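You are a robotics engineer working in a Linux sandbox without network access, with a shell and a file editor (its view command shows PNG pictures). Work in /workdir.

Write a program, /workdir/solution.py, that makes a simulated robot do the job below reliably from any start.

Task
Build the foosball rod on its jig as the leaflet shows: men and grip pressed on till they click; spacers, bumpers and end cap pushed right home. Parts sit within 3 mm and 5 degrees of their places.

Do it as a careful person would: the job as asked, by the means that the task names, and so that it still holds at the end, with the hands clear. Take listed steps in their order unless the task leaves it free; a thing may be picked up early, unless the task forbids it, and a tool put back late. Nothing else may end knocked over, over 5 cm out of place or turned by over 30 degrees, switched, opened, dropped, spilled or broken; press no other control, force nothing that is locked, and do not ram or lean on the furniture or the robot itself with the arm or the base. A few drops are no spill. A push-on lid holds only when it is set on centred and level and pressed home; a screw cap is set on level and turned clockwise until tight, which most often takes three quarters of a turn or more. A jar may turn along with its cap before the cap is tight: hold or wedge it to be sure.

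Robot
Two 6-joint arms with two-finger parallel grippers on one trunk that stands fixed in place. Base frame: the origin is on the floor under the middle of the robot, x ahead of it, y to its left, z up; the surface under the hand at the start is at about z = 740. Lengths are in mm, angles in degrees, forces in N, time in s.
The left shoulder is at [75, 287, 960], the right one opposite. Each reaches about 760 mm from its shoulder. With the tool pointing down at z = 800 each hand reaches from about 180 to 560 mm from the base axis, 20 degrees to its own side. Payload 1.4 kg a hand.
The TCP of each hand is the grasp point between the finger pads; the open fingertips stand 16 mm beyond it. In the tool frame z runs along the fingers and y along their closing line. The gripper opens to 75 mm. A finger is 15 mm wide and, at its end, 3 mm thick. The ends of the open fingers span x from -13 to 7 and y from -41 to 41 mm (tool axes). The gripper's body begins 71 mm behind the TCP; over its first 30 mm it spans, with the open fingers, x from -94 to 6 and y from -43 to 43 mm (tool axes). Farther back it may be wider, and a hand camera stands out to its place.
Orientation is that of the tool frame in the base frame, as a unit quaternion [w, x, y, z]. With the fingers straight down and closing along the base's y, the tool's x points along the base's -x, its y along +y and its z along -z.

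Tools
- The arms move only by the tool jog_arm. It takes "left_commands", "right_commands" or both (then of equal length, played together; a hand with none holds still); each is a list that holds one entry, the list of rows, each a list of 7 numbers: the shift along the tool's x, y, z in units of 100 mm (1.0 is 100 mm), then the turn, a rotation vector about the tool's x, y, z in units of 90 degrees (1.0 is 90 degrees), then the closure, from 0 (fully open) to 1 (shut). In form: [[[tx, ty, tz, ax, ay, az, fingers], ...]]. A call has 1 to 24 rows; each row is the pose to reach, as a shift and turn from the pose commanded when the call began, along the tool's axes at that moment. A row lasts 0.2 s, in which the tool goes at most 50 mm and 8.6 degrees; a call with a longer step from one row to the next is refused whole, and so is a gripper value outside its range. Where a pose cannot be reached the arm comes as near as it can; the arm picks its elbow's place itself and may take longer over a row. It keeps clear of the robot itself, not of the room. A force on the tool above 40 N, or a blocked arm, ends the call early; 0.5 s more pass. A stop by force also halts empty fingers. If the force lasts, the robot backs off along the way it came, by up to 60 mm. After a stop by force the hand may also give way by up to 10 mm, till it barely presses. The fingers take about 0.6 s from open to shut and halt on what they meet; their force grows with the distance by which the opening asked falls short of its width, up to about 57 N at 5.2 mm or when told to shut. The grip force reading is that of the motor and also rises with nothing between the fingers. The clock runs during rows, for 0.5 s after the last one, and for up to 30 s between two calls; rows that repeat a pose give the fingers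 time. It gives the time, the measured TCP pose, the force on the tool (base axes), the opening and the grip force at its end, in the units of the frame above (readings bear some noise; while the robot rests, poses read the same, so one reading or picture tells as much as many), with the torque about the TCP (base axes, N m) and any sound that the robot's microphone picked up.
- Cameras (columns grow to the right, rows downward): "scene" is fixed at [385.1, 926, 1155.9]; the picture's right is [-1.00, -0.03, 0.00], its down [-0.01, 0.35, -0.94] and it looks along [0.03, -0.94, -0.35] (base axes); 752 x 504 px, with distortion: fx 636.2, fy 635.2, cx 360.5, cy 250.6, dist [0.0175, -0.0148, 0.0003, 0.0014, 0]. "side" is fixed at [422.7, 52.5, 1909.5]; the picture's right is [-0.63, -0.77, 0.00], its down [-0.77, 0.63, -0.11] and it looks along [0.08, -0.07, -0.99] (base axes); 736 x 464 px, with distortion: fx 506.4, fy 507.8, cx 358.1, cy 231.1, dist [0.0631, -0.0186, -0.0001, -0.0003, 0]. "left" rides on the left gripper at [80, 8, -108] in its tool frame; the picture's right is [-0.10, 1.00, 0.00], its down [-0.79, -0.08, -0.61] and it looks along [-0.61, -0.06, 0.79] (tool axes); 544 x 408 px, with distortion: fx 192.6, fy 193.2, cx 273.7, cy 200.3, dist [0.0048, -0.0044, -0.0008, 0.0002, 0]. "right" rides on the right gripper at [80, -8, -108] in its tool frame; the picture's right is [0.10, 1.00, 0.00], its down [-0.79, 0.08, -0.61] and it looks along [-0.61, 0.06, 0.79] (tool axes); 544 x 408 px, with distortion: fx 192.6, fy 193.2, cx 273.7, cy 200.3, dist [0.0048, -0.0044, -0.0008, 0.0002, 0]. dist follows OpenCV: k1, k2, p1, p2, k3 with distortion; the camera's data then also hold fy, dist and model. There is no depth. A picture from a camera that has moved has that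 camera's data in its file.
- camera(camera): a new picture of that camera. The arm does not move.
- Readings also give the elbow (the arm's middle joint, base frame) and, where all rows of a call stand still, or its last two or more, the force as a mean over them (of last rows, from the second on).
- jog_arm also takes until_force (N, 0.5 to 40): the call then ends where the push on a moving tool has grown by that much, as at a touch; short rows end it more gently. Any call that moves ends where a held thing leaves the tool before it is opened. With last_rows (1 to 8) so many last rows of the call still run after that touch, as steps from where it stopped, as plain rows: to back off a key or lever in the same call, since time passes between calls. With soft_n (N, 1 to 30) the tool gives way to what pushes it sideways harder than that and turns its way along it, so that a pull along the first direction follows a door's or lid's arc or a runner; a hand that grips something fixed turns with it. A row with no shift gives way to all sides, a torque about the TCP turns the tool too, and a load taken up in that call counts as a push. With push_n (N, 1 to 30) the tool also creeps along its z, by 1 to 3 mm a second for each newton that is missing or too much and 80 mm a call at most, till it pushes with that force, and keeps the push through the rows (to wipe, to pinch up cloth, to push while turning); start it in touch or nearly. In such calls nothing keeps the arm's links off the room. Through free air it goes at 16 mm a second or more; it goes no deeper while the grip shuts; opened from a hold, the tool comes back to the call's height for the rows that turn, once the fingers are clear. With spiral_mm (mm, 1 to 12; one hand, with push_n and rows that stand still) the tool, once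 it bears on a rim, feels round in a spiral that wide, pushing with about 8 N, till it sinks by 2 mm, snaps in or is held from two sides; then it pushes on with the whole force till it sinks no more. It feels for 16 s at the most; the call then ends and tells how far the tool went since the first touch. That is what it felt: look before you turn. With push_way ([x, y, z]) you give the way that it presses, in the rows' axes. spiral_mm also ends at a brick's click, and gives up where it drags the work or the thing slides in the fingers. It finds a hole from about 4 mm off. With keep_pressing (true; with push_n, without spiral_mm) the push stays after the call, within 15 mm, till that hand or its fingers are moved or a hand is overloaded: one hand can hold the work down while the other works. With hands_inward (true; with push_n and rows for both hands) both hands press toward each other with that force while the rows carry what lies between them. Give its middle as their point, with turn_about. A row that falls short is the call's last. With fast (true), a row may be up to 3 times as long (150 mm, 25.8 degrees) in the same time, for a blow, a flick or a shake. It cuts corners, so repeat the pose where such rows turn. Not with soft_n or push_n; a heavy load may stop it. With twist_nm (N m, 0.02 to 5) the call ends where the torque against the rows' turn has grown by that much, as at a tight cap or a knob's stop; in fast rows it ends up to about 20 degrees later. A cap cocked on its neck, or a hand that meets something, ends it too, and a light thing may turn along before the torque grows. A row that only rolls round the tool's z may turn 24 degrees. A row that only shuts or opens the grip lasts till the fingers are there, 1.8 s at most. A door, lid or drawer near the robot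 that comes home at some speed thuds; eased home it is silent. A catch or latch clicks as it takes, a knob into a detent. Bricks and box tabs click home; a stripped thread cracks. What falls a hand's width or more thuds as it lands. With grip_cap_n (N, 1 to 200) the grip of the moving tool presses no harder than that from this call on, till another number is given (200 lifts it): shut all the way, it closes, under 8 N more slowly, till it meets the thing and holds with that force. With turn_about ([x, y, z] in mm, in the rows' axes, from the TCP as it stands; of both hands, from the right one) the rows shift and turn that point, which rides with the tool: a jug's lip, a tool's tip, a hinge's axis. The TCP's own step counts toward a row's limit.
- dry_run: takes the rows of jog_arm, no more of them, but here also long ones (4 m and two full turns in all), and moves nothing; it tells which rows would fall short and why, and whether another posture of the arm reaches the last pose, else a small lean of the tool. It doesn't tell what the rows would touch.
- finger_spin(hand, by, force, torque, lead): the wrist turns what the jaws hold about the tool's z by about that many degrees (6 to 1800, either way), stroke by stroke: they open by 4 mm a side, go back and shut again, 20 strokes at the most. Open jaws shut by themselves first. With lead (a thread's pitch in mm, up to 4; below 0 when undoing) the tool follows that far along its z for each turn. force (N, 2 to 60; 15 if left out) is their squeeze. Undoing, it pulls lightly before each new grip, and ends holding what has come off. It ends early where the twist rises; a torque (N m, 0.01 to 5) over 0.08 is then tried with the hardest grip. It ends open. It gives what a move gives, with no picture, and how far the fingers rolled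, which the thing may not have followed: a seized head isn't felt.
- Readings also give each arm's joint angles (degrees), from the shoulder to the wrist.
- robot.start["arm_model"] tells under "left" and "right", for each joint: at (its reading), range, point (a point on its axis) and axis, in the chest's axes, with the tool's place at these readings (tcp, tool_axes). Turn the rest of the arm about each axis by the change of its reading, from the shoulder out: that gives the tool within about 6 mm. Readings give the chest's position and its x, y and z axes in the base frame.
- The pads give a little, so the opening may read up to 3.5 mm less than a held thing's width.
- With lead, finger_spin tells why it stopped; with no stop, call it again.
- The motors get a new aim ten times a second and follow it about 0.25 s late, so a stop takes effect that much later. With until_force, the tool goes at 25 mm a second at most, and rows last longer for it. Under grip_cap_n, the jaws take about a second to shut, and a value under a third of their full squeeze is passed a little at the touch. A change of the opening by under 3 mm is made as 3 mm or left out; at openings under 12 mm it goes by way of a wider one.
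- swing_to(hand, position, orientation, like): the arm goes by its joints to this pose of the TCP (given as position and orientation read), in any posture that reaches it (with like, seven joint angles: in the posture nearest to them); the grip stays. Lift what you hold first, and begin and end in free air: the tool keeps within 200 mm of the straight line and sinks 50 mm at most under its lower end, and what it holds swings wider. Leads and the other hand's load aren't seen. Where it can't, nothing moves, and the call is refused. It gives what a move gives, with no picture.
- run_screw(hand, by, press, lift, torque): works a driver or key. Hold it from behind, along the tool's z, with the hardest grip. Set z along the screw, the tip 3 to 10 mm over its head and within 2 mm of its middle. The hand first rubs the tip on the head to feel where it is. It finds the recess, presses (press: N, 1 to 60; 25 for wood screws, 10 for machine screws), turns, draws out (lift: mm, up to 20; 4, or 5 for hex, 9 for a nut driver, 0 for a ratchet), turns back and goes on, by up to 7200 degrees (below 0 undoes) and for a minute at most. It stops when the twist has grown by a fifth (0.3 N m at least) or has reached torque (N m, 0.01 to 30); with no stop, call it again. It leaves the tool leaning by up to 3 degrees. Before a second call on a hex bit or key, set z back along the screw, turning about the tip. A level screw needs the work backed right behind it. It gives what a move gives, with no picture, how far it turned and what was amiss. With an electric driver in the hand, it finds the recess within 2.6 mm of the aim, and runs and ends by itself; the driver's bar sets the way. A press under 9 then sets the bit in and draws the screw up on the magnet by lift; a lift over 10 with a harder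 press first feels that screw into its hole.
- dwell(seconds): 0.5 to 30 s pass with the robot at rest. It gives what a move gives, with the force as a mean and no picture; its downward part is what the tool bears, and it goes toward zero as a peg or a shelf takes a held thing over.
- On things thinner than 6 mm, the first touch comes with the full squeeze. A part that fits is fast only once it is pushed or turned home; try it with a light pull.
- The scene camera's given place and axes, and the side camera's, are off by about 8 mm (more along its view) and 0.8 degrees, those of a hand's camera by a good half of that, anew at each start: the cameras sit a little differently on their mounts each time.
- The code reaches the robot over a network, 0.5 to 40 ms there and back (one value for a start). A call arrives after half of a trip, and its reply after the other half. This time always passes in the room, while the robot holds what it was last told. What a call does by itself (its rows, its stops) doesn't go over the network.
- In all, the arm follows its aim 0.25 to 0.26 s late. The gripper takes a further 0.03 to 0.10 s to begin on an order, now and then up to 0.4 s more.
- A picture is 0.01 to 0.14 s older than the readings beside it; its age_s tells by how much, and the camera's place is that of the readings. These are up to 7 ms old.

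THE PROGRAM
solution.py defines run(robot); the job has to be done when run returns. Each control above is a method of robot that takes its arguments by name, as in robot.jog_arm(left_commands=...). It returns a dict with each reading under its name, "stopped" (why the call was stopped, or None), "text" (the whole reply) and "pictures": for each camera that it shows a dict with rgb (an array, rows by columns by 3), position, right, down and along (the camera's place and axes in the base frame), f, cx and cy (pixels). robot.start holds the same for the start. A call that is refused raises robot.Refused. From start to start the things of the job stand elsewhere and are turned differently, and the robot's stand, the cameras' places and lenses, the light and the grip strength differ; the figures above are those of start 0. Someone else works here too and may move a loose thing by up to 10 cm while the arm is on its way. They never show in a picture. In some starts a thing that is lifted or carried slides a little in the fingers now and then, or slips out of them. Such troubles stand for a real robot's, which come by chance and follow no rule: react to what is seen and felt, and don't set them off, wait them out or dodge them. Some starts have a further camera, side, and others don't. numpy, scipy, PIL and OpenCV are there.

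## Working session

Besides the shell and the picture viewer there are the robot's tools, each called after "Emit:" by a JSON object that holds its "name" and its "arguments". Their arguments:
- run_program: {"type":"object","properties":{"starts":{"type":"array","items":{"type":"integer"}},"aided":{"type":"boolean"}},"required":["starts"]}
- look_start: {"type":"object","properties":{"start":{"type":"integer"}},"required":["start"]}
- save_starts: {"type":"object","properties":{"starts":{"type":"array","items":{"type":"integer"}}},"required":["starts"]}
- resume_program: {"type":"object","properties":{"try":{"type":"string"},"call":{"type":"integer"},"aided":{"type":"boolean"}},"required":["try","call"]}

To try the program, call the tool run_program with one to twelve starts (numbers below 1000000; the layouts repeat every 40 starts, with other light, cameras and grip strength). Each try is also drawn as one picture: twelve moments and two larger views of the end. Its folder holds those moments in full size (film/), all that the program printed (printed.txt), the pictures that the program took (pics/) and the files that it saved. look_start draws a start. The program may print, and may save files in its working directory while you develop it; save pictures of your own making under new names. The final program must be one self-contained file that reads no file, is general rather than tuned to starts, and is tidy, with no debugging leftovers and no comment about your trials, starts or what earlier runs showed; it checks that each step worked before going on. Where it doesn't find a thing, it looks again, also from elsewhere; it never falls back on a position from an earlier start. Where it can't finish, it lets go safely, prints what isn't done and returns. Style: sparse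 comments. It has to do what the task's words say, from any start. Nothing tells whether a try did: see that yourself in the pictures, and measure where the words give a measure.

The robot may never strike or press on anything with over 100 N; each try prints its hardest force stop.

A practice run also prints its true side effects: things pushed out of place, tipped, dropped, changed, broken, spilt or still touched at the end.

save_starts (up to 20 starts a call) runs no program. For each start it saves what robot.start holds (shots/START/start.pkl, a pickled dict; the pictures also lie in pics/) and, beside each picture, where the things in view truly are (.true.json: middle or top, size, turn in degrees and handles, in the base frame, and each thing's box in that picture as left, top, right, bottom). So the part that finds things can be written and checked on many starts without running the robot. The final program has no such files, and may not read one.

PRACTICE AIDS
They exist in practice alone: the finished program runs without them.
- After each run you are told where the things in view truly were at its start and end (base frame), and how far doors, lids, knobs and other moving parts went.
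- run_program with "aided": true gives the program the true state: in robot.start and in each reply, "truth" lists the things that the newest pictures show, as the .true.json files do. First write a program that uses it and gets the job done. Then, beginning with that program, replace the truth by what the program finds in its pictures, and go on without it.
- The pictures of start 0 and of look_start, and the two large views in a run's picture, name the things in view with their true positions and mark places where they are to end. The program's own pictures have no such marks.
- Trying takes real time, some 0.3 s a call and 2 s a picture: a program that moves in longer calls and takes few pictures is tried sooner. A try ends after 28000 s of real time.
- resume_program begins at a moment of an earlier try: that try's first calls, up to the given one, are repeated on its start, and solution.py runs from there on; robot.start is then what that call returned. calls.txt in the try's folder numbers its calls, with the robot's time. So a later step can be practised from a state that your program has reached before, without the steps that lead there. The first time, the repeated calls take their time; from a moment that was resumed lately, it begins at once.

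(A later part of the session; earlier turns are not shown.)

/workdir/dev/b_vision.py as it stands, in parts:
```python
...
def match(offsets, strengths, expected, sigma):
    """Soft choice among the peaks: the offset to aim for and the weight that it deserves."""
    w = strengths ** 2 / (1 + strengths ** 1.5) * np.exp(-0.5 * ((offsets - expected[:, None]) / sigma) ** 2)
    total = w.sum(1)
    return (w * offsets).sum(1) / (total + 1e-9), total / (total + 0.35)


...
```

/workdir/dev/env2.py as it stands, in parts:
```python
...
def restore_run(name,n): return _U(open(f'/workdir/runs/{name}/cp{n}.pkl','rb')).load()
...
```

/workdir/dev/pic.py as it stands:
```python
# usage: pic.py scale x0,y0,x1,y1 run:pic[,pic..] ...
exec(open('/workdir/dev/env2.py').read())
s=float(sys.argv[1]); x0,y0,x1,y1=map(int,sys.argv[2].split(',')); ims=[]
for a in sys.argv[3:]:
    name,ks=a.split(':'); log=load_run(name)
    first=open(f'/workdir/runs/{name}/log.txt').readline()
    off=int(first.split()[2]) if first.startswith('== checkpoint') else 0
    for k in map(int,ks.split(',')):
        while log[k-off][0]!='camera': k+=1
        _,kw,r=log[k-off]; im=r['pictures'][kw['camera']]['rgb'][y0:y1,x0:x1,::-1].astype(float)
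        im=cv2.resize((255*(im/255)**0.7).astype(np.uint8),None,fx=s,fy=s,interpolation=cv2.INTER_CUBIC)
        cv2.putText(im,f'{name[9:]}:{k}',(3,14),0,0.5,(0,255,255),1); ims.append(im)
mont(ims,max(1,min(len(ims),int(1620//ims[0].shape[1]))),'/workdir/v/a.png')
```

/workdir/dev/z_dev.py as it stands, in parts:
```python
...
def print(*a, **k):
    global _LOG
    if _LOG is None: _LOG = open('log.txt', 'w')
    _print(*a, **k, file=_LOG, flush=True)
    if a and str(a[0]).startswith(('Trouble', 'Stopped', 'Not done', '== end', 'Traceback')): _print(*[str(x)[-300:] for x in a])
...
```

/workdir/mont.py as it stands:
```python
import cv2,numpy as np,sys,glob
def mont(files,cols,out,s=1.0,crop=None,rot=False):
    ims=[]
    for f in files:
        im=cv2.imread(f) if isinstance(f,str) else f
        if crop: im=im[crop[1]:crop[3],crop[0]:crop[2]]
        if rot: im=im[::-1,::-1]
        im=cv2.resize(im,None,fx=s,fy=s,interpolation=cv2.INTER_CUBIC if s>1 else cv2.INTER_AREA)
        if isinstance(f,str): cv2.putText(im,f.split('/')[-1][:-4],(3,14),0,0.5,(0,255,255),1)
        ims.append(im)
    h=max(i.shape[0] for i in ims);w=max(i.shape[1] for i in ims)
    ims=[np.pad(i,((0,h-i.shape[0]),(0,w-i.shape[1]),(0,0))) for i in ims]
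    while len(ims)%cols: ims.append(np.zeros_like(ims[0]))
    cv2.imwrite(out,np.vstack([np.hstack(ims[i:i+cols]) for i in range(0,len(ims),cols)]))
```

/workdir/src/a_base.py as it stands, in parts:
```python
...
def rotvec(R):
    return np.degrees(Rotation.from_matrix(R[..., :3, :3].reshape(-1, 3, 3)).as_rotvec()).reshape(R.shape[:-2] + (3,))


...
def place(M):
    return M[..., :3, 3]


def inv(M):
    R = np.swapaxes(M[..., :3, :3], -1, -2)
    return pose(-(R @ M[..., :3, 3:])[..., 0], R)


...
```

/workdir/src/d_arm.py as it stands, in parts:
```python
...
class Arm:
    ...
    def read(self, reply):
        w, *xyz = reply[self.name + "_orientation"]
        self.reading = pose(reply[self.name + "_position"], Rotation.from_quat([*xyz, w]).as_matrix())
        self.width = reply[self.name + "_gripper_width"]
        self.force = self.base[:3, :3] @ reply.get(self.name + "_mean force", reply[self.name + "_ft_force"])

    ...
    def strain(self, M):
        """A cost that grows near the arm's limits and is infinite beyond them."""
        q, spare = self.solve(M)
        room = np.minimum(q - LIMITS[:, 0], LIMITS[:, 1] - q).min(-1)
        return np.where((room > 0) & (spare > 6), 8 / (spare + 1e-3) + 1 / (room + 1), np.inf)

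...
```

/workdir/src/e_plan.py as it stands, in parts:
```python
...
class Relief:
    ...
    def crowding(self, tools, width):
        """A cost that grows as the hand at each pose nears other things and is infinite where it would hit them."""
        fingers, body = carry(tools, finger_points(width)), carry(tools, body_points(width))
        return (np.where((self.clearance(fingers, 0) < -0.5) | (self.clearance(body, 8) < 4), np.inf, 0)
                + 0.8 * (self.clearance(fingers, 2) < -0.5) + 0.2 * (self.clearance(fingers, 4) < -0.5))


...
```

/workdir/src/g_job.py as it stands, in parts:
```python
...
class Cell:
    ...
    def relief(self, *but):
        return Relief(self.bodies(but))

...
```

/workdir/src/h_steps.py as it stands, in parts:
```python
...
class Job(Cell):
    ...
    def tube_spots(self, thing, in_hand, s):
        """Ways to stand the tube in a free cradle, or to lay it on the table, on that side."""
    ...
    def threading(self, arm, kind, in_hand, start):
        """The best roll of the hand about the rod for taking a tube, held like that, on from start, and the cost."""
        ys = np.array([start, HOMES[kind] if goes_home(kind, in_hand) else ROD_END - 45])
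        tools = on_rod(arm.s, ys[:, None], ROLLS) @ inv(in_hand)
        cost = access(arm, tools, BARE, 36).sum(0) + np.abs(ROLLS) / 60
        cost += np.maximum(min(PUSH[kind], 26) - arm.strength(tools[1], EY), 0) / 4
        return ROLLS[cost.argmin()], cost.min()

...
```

```bash
cd /workdir; for r in runs/023_* runs/026_*; do echo "$r: $(grep -E 'Trouble|thud|Not done' $r/log.txt | sed -e 's/Trouble with the //' -e 's/ *HEARD [0-9]* heard://' | cut -c1-70 | uniq -c | sed 's/^ *//' | tr '\n' '|' | cut -c1-600)"; done
```

```text
runs/023_start1: 1 plain shells: the plain shell isn't where it was expected.|1 rod: the rod's pins aren't in their holes.|1     [pic 520]left spacer: the spacer slipped out of the hand.|1 right spacer: the spacer isn't where it was expected.|6 right spacer: a spacer wasn't found.|1 Not done: the right spacer, the left bumper, the right bumper, the lef|
runs/023_start10: 1 plain shells: the plain shell can't be made out in the hand.|1 plain shells: a plain shell isn't down in its nest.|1 rod: the striped shell isn't where it was expected.|2 striped shells: the striped shell isn't where it was expected.|1 right spacer: the spacer isn't where it was expected.|1 left bumper: the bumper isn't where it was expected.|
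runs/023_start11: 1 plain shells: the plain shell isn't where it was expected.|1 rod: the rod's pins aren't in their holes.|1 right bumper: the bumper doesn't go on the rod.|1 right grip: the grip doesn't go on the rod.|
runs/023_start14: 1     [pic 155]rod: the striped shell slipped out of the hand.|2 rod: the rod's pins aren't in their holes.|1 left bumper: the hand was stopped on its way.|1     [pic 619]left bumper: the bumper slipped out of the hand.|2 left bumper: the bumper isn't where it was expected.|1 right bumper: the bumper doesn't go on the rod.|
runs/023_start15: 1 plain shells: the hand was stopped on its way.|1 right grip: the grip doesn't go on the rod.|
runs/023_start16: 1 plain shells: a plain shell isn't down in its nest.|1 plain shells: the plain shell doesn't go home.|1 right spacer: the hand was stopped on its way.|1     [pic 521]right spacer: the spacer slipped out of the hand.|1 right grip: the grip isn't where it was expected.|6 right grip: the grip lies where it can't be taken.|1 Not done: the right grip|
runs/023_start2: 1 plain shells: the plain shell isn't where it was expected.|1 rod: the striped shell isn't where it was expected.|1 right bumper: the bumper isn't where it was expected.|
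runs/023_start3: 1 striped shells: the hand was stopped on its way.|1 right grip: the grip doesn't go on the rod.|
runs/023_start4: 1 plain shells: the hand was stopped on its way.|1 plain shells: the plain shell isn't where it was expected.|1 right spacer: the spacer isn't where it was expected.|
runs/023_start6: 1     [pic 125]plain shells: the plain shell slipped out of the hand.|1 striped shells: the hand was stopped on its way.|1 striped shells: the striped shell wasn't between the jaws.|1 left spacer: the spacer doesn't go on the rod.|1 left bumper: the bumper isn't where it was expected.|5 right bumper: the bumper isn't where it was expected.|1 Not done: the right bumper, the left end cap, the right grip|
runs/023_start7: 1 plain shells: the plain shell doesn't go home.|2 plain shells: a plain shell isn't down in its nest.|1 plain shells: the hand doesn't get where it should.|1 plain shells: the hand was stopped on its way.|1 left spacer: the hand was stopped on its way.|1  thud|1 left spacer: the hand doesn't get where it should.|7 right spacer: a spacer wasn't found.|1 Not done: the right spacer, the left bumper, the right bumper, the lef|
runs/023_start9: 1 right spacer: the spacer doesn't go on the rod.|
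runs/026_start1: 
runs/026_start16: 1 plain shells: the plain shell slipped out of the hand.|1 plain shells: the plain shell isn't where it was expected.|1 striped shells: the striped shell slipped out of the hand.|
runs/026_start18: 2 plain shells: a plain shell isn't down in its nest.|1 plain shells: the plain shell doesn't go home.|7 plain shells: the plain shell lies where it can't be taken.|1 Not done: the plain shells, the rod, the striped shells, the left spac|
runs/026_start30: 1 left spacer: the hand doesn't get where it should.|6 left spacer: there is no place to put the spacer.|1 Not done: the left spacer, the right spacer, the left bumper, the righ|
runs/026_start31: 
runs/026_start32: 1 plain shells: the plain shell isn't where it was expected.|
runs/026_start33: 7 rod: the striped shell lies where it can't be taken.|1 Not done: the rod, the striped shells, the left spacer, the right spac|
runs/026_start34: 
runs/026_start35: 
runs/026_start37: 1 plain shells: a plain shell isn't down in its nest.|1 right bumper: the bumper wasn't between the jaws.|2 right grip: the grip doesn't go on the rod.|1  thud|1 right grip: the hand was stopped on its way.|4 right grip: the grip lies where it can't be taken.|1 Not done: the right grip, the last check|
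runs/026_start6: 1 striped shells: the striped shell wasn't between the jaws.|1 striped shells: the striped shell slipped out of the hand.|
runs/026_start7: 
```

```bash
cd /workdir; n=$(grep -n "^spacer at" runs/026_start30/log.txt | head -1 | cut -d: -f1); sed -n "$n,+95p" runs/026_start30/log.txt | grep -v "look left\|TRUE" | cut -c1-150; grep -n "grip" runs/023_start16/log.txt | grep -v gripped | tail -12 | cut -c1-140
```

```text
spacer at [-184.  362.   29.] [0.12 0.99 0.  ] left grasp 155 cost 0.9
    travel [ 1.4 -1.7  1.2  0.  -0.1 -0.1]
    [pic 384]    travel [ 2.   0.1 -1.7 -0.  -0.3  0.1]
    refind 0.68 104 [-0.3 -0.3  0.4  4.1 -0.8  0.1]
    refind 0.67 119 [ 0.3  0.6  0.1  2.5 -3.4 -0.1]
    settle 1 [[0.6, 0.5, 0.4]]
    settle 2 [[0.6, 0.9, 0.7]]
    gripped 25.9 0 [-2.5 -0.5 -2.1 -0.6  1.   0.1]
    [pic 397]    in hand 0 0.67 102 [-0.3 -0.1 -2.1 -0.   0.1  0.1] 0.67 0.67 0.67 0.67 0.66
    travel [-1.7  0.5 -0.6  0.1  0.  -0. ]
    [pic 399]    in hand 0 0.59 96 [-0.4  0.  -1.9 -0.   0.6  0.1] 0.59 0.59 0.59 0.58 0.57
TAP [0.5 0. ] [0. 0.]
    settle 3 [[0.7, 0.3, 0.5]]
    [pic 404]    in hand 0 0.54 102 [-0.3 -0.  -2.2 -0.   0.1  0.1] 0.54 0.54 0.54
    before [-1.7  0.  -0.6] [ 0.01 -1.   -0.  ]
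    settle 3 [[-0.3, -0.1, -1.2]]
    [pic 408]    in hand 0 0.56 103 [-0.3 -0.  -2.2 -0.   0.2  0.1] 0.56 0.57 0.57
    before [-0.6  0.7  0.6] [ 0. -1. -0.]
    enter 2.5 2.2 [-1.09  1.41  0.79] 25.9 
    bore [ 2.5 -3.   2.9] [ 0.2 -3.9  7.9]
    enter 5.5 1.8 [-1.39  5.2   0.05] 25.9 
    enter 9.0 3.0 [-0.8   8.09 -1.08] 25.9 
    [pic 413]    in hand 0 0.59 102 [-0.4 -0.  -2.1 -0.   0.2  0.1] 0.59 0.59 0.59 0.59 0.58
TAP [0.5 0. ] [ 0.1 -1.9]
    settle 3 [[-0.4, 0.3, -0.6]]
    [pic 418]    in hand 0 0.54 103 [-0.4  0.  -2.3 -0.  -0.2  0.1] 0.54 0.54 0.54
    before [-0.7 -0.5  0.5] [ 0.01 -1.   -0.01]
    settle 1 [[0.0, 0.1, -0.2]]
    [pic 420]    in hand 0 0.54 103 [-0.4  0.  -2.3 -0.  -0.2  0.1] 0.54 0.54 0.54
    before [-0.7 -0.3  0.3] [ 0.01 -1.   -0.01]
    enter 2.5 2.4 [-1.4  1.4 -0.4] 25.9 
    bore [ 1.2 -0.5  3. ] [ 0.4 -2.9  8. ]
    enter 5.5 3.0 [-1.2   4.79 -1.34] 25.9 
    enter 9.0 8.2 [-0.19  6.79 -0.57] 25.5 
    [pic 425]    in hand 3 0.71 116 [ -1.   -0.   -2.5  -0.5 -27.8   0.9] 0.25 0.15 0.28 0.71 0.73
TAP [-0.5  0.5] [ 0.2 -2.4]
    settle 3 [[20.3, 16.7, 25.3]]
Trouble with the left spacer: the hand doesn't get where it should.
== checkpoint 429 t=581.1 cpu=43
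Trouble with the left spacer: there is no place to put the spacer.
== checkpoint 430 t=582.4 cpu=44
Trouble with the left spacer: there is no place to put the spacer.
== checkpoint 431 t=583.7 cpu=44
Trouble with the left spacer: there is no place to put the spacer.
== checkpoint 432 t=585.1 cpu=44
Trouble with the left spacer: there is no place to put the spacer.
== checkpoint 433 t=586.4 cpu=44
Trouble with the left spacer: there is no place to put the spacer.
== checkpoint 434 t=587.8 cpu=44
Trouble with the left spacer: there is no place to put the spacer.
Stopped: there is no place to put the spacer.
== checkpoint 436 t=590.4 cpu=44
Not done: the left spacer, the right spacer, the left bumper, the right bumper, the left end cap, the right grip, the last check
== end 438 t=597.5 cpu=44
1036:   tube [-112.  268.   26.] grip [-107.  255.   16.] [-0.1   0.99 -0.  ] area 3015 fit 0.59 248
1045:   tube [-104.  256.   12.] grip [-106.  254.   16.] [-0.1   0.99 -0.01] area 3681 fit 0.48 391
1047:Trouble with the right grip: the grip lies where it can't be taken.
1065:   threaded grip -1 578.5 -0.30 fit 0.07 0.0
1068:   tube [-112.  268.   26.] grip [-107.  254.   17.] [-0.1   0.99 -0.  ] area 3050 fit 0.58 253
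1077:   tube [-108.  272.   12.] grip [-106.  255.   16.] [-0.1   0.99 -0.01] area 3719 fit 0.49 394
1079:Trouble with the right grip: the grip lies where it can't be taken.
1097:   threaded grip -1 578.5 -0.31 fit 0.01 0.1
1100:   tube [-112.  268.   26.] grip [-107.  254.   16.] [-0.1   0.99 -0.01] area 3057 fit 0.59 241
1109:   tube [-104.  256.   12.] grip [-106.  255.   16.] [-0.1   0.99 -0.01] area 3695 fit 0.48 392
1111:Trouble with the right grip: the grip lies where it can't be taken.
1113:Not done: the right grip
```

```bash
cd /workdir; grep -n -E "grip at|grip \[|restage|stage at|Trouble|HEARD|STOP" runs/023_start16/log.txt | tail -32 | head -22 | cut -c1-140; python3 dev/pic.py 2 100,60,450,330 026_start30:420,425
```

```text
302:    stage at [-135.   20.   14.] [0. 0. 0.] 0.46751531550344644
350:restage plain at [-195.  272.   15.] left grasp 31 cost 1.2
361:    stage at [-150.  100.   14.] [ 0.  0. 45.] 1.0213598795546006
458:    HEARD 348 heard: snap
487:    HEARD 376 heard: snap
512:    HEARD 396 heard: snap
541:    HEARD 425 heard: snap
574:    HEARD 456 heard: snap
634:  STOP stopped in row 24 (right hand): the held thing left the tool; the commanded pose is now the measured one
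635:Trouble with the right spacer: the hand was stopped on its way.
637:    stage at [-185.  -365.    28.6] [-70. -70. -69.] 0.13578698905904502
639:    [pic 521]Trouble with the right spacer: the spacer slipped out of the hand.
868:grip at [-121. -395.   31.] [ 0.  1. -0.] right grasp 202 cost 2.6
919:Trouble with the right grip: the grip isn't where it was expected.
940:   tube [-112.  268.   26.] grip [-107.  254.   16.] [-0.1   0.99 -0.  ] area 3087 fit 0.58 242
949:   tube [-108.  272.   12.] grip [-107.  255.   16.] [-0.1   0.99 -0.01] area 3617 fit 0.48 395
951:Trouble with the right grip: the grip lies where it can't be taken.
972:   tube [-112.  268.   26.] grip [-107.  254.   17.] [-0.1   0.99 -0.  ] area 3142 fit 0.57 255
981:   tube [-108.  272.   12.] grip [-107.  255.   16.] [-0.1   0.99 -0.01] area 3713 fit 0.49 391
983:Trouble with the right grip: the grip lies where it can't be taken.
1004:   tube [-112.  268.   26.] grip [-107.  254.   16.] [-0.1   0.99 -0.  ] area 3085 fit 0.59 243
1013:   tube [-108.  272.   12.] grip [-106.  255.   16.] [-0.1   0.99 -0.01] area 3644 fit 0.47 392
```

View /workdir/v/a.png

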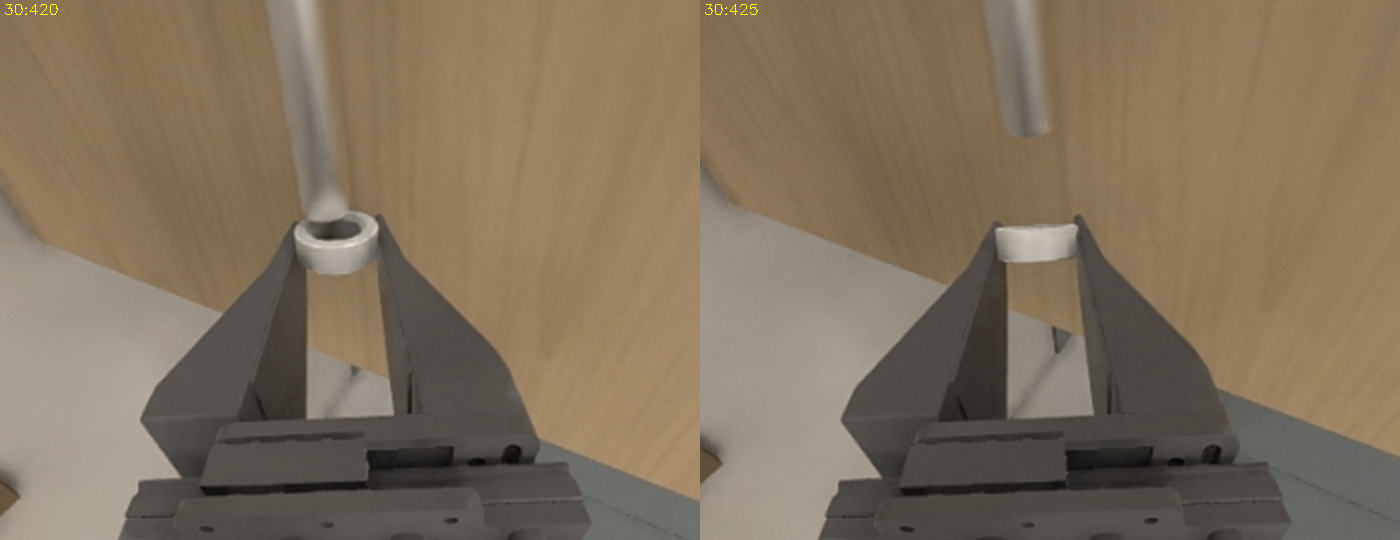

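```bash
cd /workdir; sed -n 868,920p runs/023_start16/log.txt | grep -v "look right\|TRUE" | cut -c1-150 | tail -32
```

```text
    [pic 748]    in hand 0.53 91 [ 0.2 -0.1  1.4  0.1  2.2 -0.2]
    SLID 0.65 102 [-6.8 -2.  19.9 -0.3  0.9 -0.3]
    settle 3 [[-0.6, -1.5, -2.1]]
    [pic 753]    in hand 0.64 98 [ 0.9 -0.1  2.4 -0.1 -4.9  0.3]
    before [ 2.  -1.5 -0.9] [ 0.06  1.   -0.06]
    settle 1 [[-0.2, -0.1, 0.6]]
    [pic 756]    in hand 0.63 114 [ 0.9 -0.2  2.1 -0.  -3.7  0.4]
    before [-1.3  2.3  0.5] [-0.01  1.    0.02]
    settle 2 [[0.2, 0.8, -0.6]]
    [pic 759]    in hand 0.65 98 [ 1.  -0.2  2.4 -0.1 -5.   0.5]
    before [-0.6 -0.9 -0.2] [0.01 1.   0.  ]
    enter 0 6.2 [ 1.9 -1.5 -1.1] 29.0 
    enter 3 26.5 [-1.   -0.1   0.41] 29.0 
    drive 0.0 12 47.3 [ 0.3  0.  -0.1  0.1 -0.6] [ 0.35 -2.27 -0.34] 29.0 
    drive 1.3 24 25.9 [-1.4  4.2  0.4  0.  -0.1] [-0.37 -2.71  0.3 ] 29.0 
    drive 1.7 26 10.1 [-1.8  6.2  0.1 -0.2 -1.1] [-3.73 -3.4   2.36] 29.0 
    drive 2.4 10 8.7 [-2.1  6.3  0.2 -0.2 -1. ] [-3.74 -3.69  2.43] 29.0 
    drive 5.4 8 -14.1 [-4.3  9.9  2.8  0.4  1.7] [-2.69 -2.49  1.97] 28.8 
    drive 1.5 5 -15.2 [-0.9  6.8  0.9 -0.2 -0.4] [-3.11 -2.76  2.31] 28.8 
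    drive 4.5 5 -32.4 [-2.2  7.9  2.2  0.1  1.4] [-1.71 -2.67  1.98] 28.8 
    drive 7.5 5 -82.8 [-12.9   5.7   6.    1.7   5.2] [ 0.52 -0.48 -0.74] 29.0 
    drive 10.5 5 -148.7 [-22.    7.6   8.6   2.5   8.6] [ 0.11 -0.53 -1.24] 28.8 
    drive 13.5 5 -226.8 [-29.6  17.3   9.5   1.1  12.1] [ 0.   -1.39  0.08] 28.5 
    drive 16.5 5 -320.3 [-40.4  28.7   9.4  -0.6  16.1] [-1.65 -3.32  1.88] 27.6 
    drive 19.5 5 -431.7 [-57.1  40.2  11.2  -1.5  20.5] [-1.5  -0.28 -0.14] 27.6 
    drive 22.5 5 -564.2 [-80.3  65.1  14.7  -4.2  24.4] [-1.23 -0.76  0.  ] 27.1 
    drive 25.5 5 -714.6 [-116.    96.6   19.2   -5.5   26.9] [-1.59 -2.24 -0.23] 26.5 
    drive 28.5 5 -818.1 [-182.9   91.7   19.4   -7.6   31.2] [ 0.14  0.81 -0.91] 26.5 
    drive 30 5 -846.1 [-229.7  114.4   21.5  -10.5   32.4] [ 0.23  0.21 -0.85] 26.5 
    refind 0.00 0 [0. 0. 0. 0. 0. 0.]
Trouble with the right grip: the grip isn't where it was expected.
== checkpoint 782 t=1070.5 cpu=80
```

```bash
cd /workdir; cat > dev/r2.py <<'E'
exec(open('/workdir/dev/env2.py').read())
job=restore_run('026_start30',429); arm=job.arms[0]; t=arm.held
print(arm.in_hand, place(arm.tool), rotvec(arm.tool), arm.q, arm.asked)
spots,cost=job.tube_spots(t,arm.in_hand,1)
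print(len(spots),cost)
tools=spots@inv(arm.in_hand)
print(arm.strain(tools), job.relief(t).crowding(tools,40), place(tools@arm.mount)[:,2])
print(job.threading(arm,'spacer',arm.in_hand,495))
E
python3 dev/r2.py
```

```text
[[ 0.48 -0.01  0.88  2.96]
 [-0.    1.    0.02  0.  ]
 [-0.88 -0.01  0.48  4.83]
 [ 0.    0.    0.    1.  ]] [-23.8  462.4   21.75] [ 111.22 -120.84   61.86] [-42.65  85.18  27.59  68.41  50.    38.72] [-42.46  88.8   19.    73.    50.03  39.04]
120 [1.56 1.56 1.56 1.56 1.56 1.56 1.52 1.52 1.52 1.52 1.52 1.52 1.48 1.48 1.48 1.48 1.48 1.48 1.44 1.44 1.44 1.44 1.44 1.44 1.4  1.4  1.4  1.4  1.4  1.4  1.36 1.36 1.36
 1.36 1.36 1.36 1.32 1.32 1.32 1.32 1.32 1.32 1.28 1.28 1.28 1.28 1.28 1.28 1.24 1.24 1.24 1.24 1.24 1.24 1.2  1.2  1.2  1.2  1.2  1.2  1.56 1.56 1.56 1.56 1.56 1.56
 1.52 1.52 1.52 1.52 1.52 1.52 1.48 1.48 1.48 1.48 1.48 1.48 1.44 1.44 1.44 1.44 1.44 1.44 1.4  1.4  1.4  1.4  1.4  1.4  1.36 1.36 1.36 1.36 1.36 1.36 1.32 1.32 1.32
 1.32 1.32 1.32 1.28 1.28 1.28 1.28 1.28 1.28 1.24 1.24 1.24 1.24 1.24 1.24 1.2  1.2  1.2  1.2  1.2  1.2 ]
[ inf  inf  inf  inf  inf  inf 0.46 0.36  inf 0.77 0.48 0.56 0.2  0.18 0.43 0.33 0.14 0.14 0.13 0.12 0.27 0.23 0.09 0.09 0.1  0.09 0.21 0.19 0.07 0.07 0.08 0.08 0.18
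 0.16 0.06 0.06 0.07 0.07 0.17 0.15 0.06 0.06 0.06 0.06 0.16 0.15 0.06 0.06 0.06 0.06 0.16 0.15 0.06 0.06 0.06 0.06 0.17 0.16 0.07 0.07  inf  inf  inf  inf  inf  inf
  inf 0.96  inf  inf 0.27 0.29 0.29 0.25  inf  inf 0.13 0.13 0.16 0.15 1.24 0.57 0.09 0.09 0.12 0.11 0.48 0.35 0.08 0.08 0.09 0.09 0.35 0.28 0.07 0.07 0.08 0.08 0.3
 0.24 0.07 0.07 0.07 0.07 0.28 0.23 0.07 0.07 0.07 0.07 0.28 0.23 0.07 0.07 0.07 0.07 0.31 0.25 0.08 0.08] [inf inf inf inf inf inf inf inf inf inf inf inf inf inf inf inf inf inf inf inf inf inf inf inf inf inf inf inf inf inf inf inf inf inf inf inf inf inf inf inf inf inf
 inf inf inf inf inf inf inf inf inf inf inf inf inf inf inf inf inf inf inf inf inf inf inf inf inf inf inf inf inf inf inf inf inf inf inf inf inf inf inf inf inf inf
 inf inf inf inf inf inf inf inf inf inf inf inf inf inf inf inf inf inf inf inf inf inf inf inf inf inf inf inf inf inf inf inf inf inf inf inf] [143.1 142.9 143.1 142.9 143.1 142.9 143.1 142.9 143.1 142.9 143.1 142.9 143.1 142.9 143.1 142.9 143.1 142.9 143.1 142.9 143.1 142.9 143.1 142.9 143.1 142.9 143.1 142.9
 143.1 142.9 143.1 142.9 143.1 142.9 143.1 142.9 143.1 142.9 143.1 142.9 143.1 142.9 143.1 142.9 143.1 142.9 143.1 142.9 143.1 142.9 143.1 142.9 143.1 142.9 143.1 142.9
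 143.1 142.9 143.1 142.9 143.1 142.9 143.1 142.9 143.1 142.9 143.1 142.9 143.1 142.9 143.1 142.9 143.1 142.9 143.1 142.9 143.1 142.9 143.1 142.9 143.1 142.9 143.1 142.9
 143.1 142.9 143.1 142.9 143.1 142.9 143.1 142.9 143.1 142.9 143.1 142.9 143.1 142.9 143.1 142.9 143.1 142.9 143.1 142.9 143.1 142.9 143.1 142.9 143.1 142.9 143.1 142.9
 143.1 142.9 143.1 142.9 143.1 142.9 143.1 142.9]
(np.float64(60.0), np.float64(1.7515991156283608))
```

```bash
cd /workdir; python3 - <<'E'
import glob,re,collections
res=collections.defaultdict(list)
for f in sorted(glob.glob('runs/02[456]_*/log.txt')):
    kind=None; seq=[]
    for l in open(f):
        m=re.match(r'(spacer|bumper|cap|grip) at',l)
        if m: kind=m.group(1); seq=[]
        if l.startswith('TAP'): seq.append([])
        m=re.match(r'\s+enter (\S+) (\S+)',l)
        if m and seq: seq[-1].append(float(m.group(2)))
        if l.startswith('RESULT'): res[kind].append(f.split('/')[1][9:]+':'+' | '.join(','.join(f'{v:.0f}' for v in s) for s in seq))
for k,v in res.items():
    print(k); print('   '+'\n   '.join('   '.join(v[i:i+4]) for i in range(0,len(v),4)))
E
```

```text
bumper
   11:   11: |    11: |  |    11: |  |  | 
   11: |  |  |  |    11: |  |  |  |  |    11: |  |  |  |  |  |    11: |  |  |  |  |  |  | 
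   11: |  |  |  |  |  |  |  |    11: |  |  |  |  |  |  |  |  |    11: |  |  |  |  |  |  |  |  |  |    11: |  |  |  |  |  |  |  |  |  |  | 
   11: |  |  |  |  |  |  |  |  |  |  |  |    11: |  |  |  |  |  |  |  |  |  |  |  |  |    11: |  |  |  |  |  |  |  |  |  |  |  |  |  |    11: |  |  |  |  |  |  |  |  |  |  |  |  |  |  | 
   11: |  |  |  |  |  |  |  |  |  |  |  |  |  |  |  |    11: |    11: |  |    11: |  |  | 
   11: |  |  |  |    11: |  |  |  |  |  |    11: |  |  |  |  |  |  |    1:4,20
   1:4,20   16:4,22   16:5,19   31:5,19
   31:1,2,3 | 4,18   32:5,20   32:6,7,30   34:5,6,20
   34:4,23   35:4,5,33   35:4,16   37:6,7,26
   37:7,24   6:4,6,26   6:6,22   7:5,22
   7:6,17
spacer
   1:20   1:10   16:18   16:19
   31:13   31:2,1,1 | -0,0,1 | 1,1,2 | 20   32:20   32:20
   34:17   34:18   35:20   35:19
   37:21   37:20   6:22   6:16
   7:22   7:9,40
cap
   1:16   16:18   31:6,20   32:16
   34:17   35:15   37:16   6:18
   7:17
grip
   1:5,21   16:6,7,18   31:2,2,2 | -2,-2,-1 | 2,14   32:7,7,19
   34:3,4,4 | 4,18   35:4,23   6:5,6,21   7:7,21
```

```bash
cd /workdir; python3 dev/pic.py 3 190,90,360,260 026_start18:284,288,290,292,296,315,132,136,146
```

```text
(no output)
```

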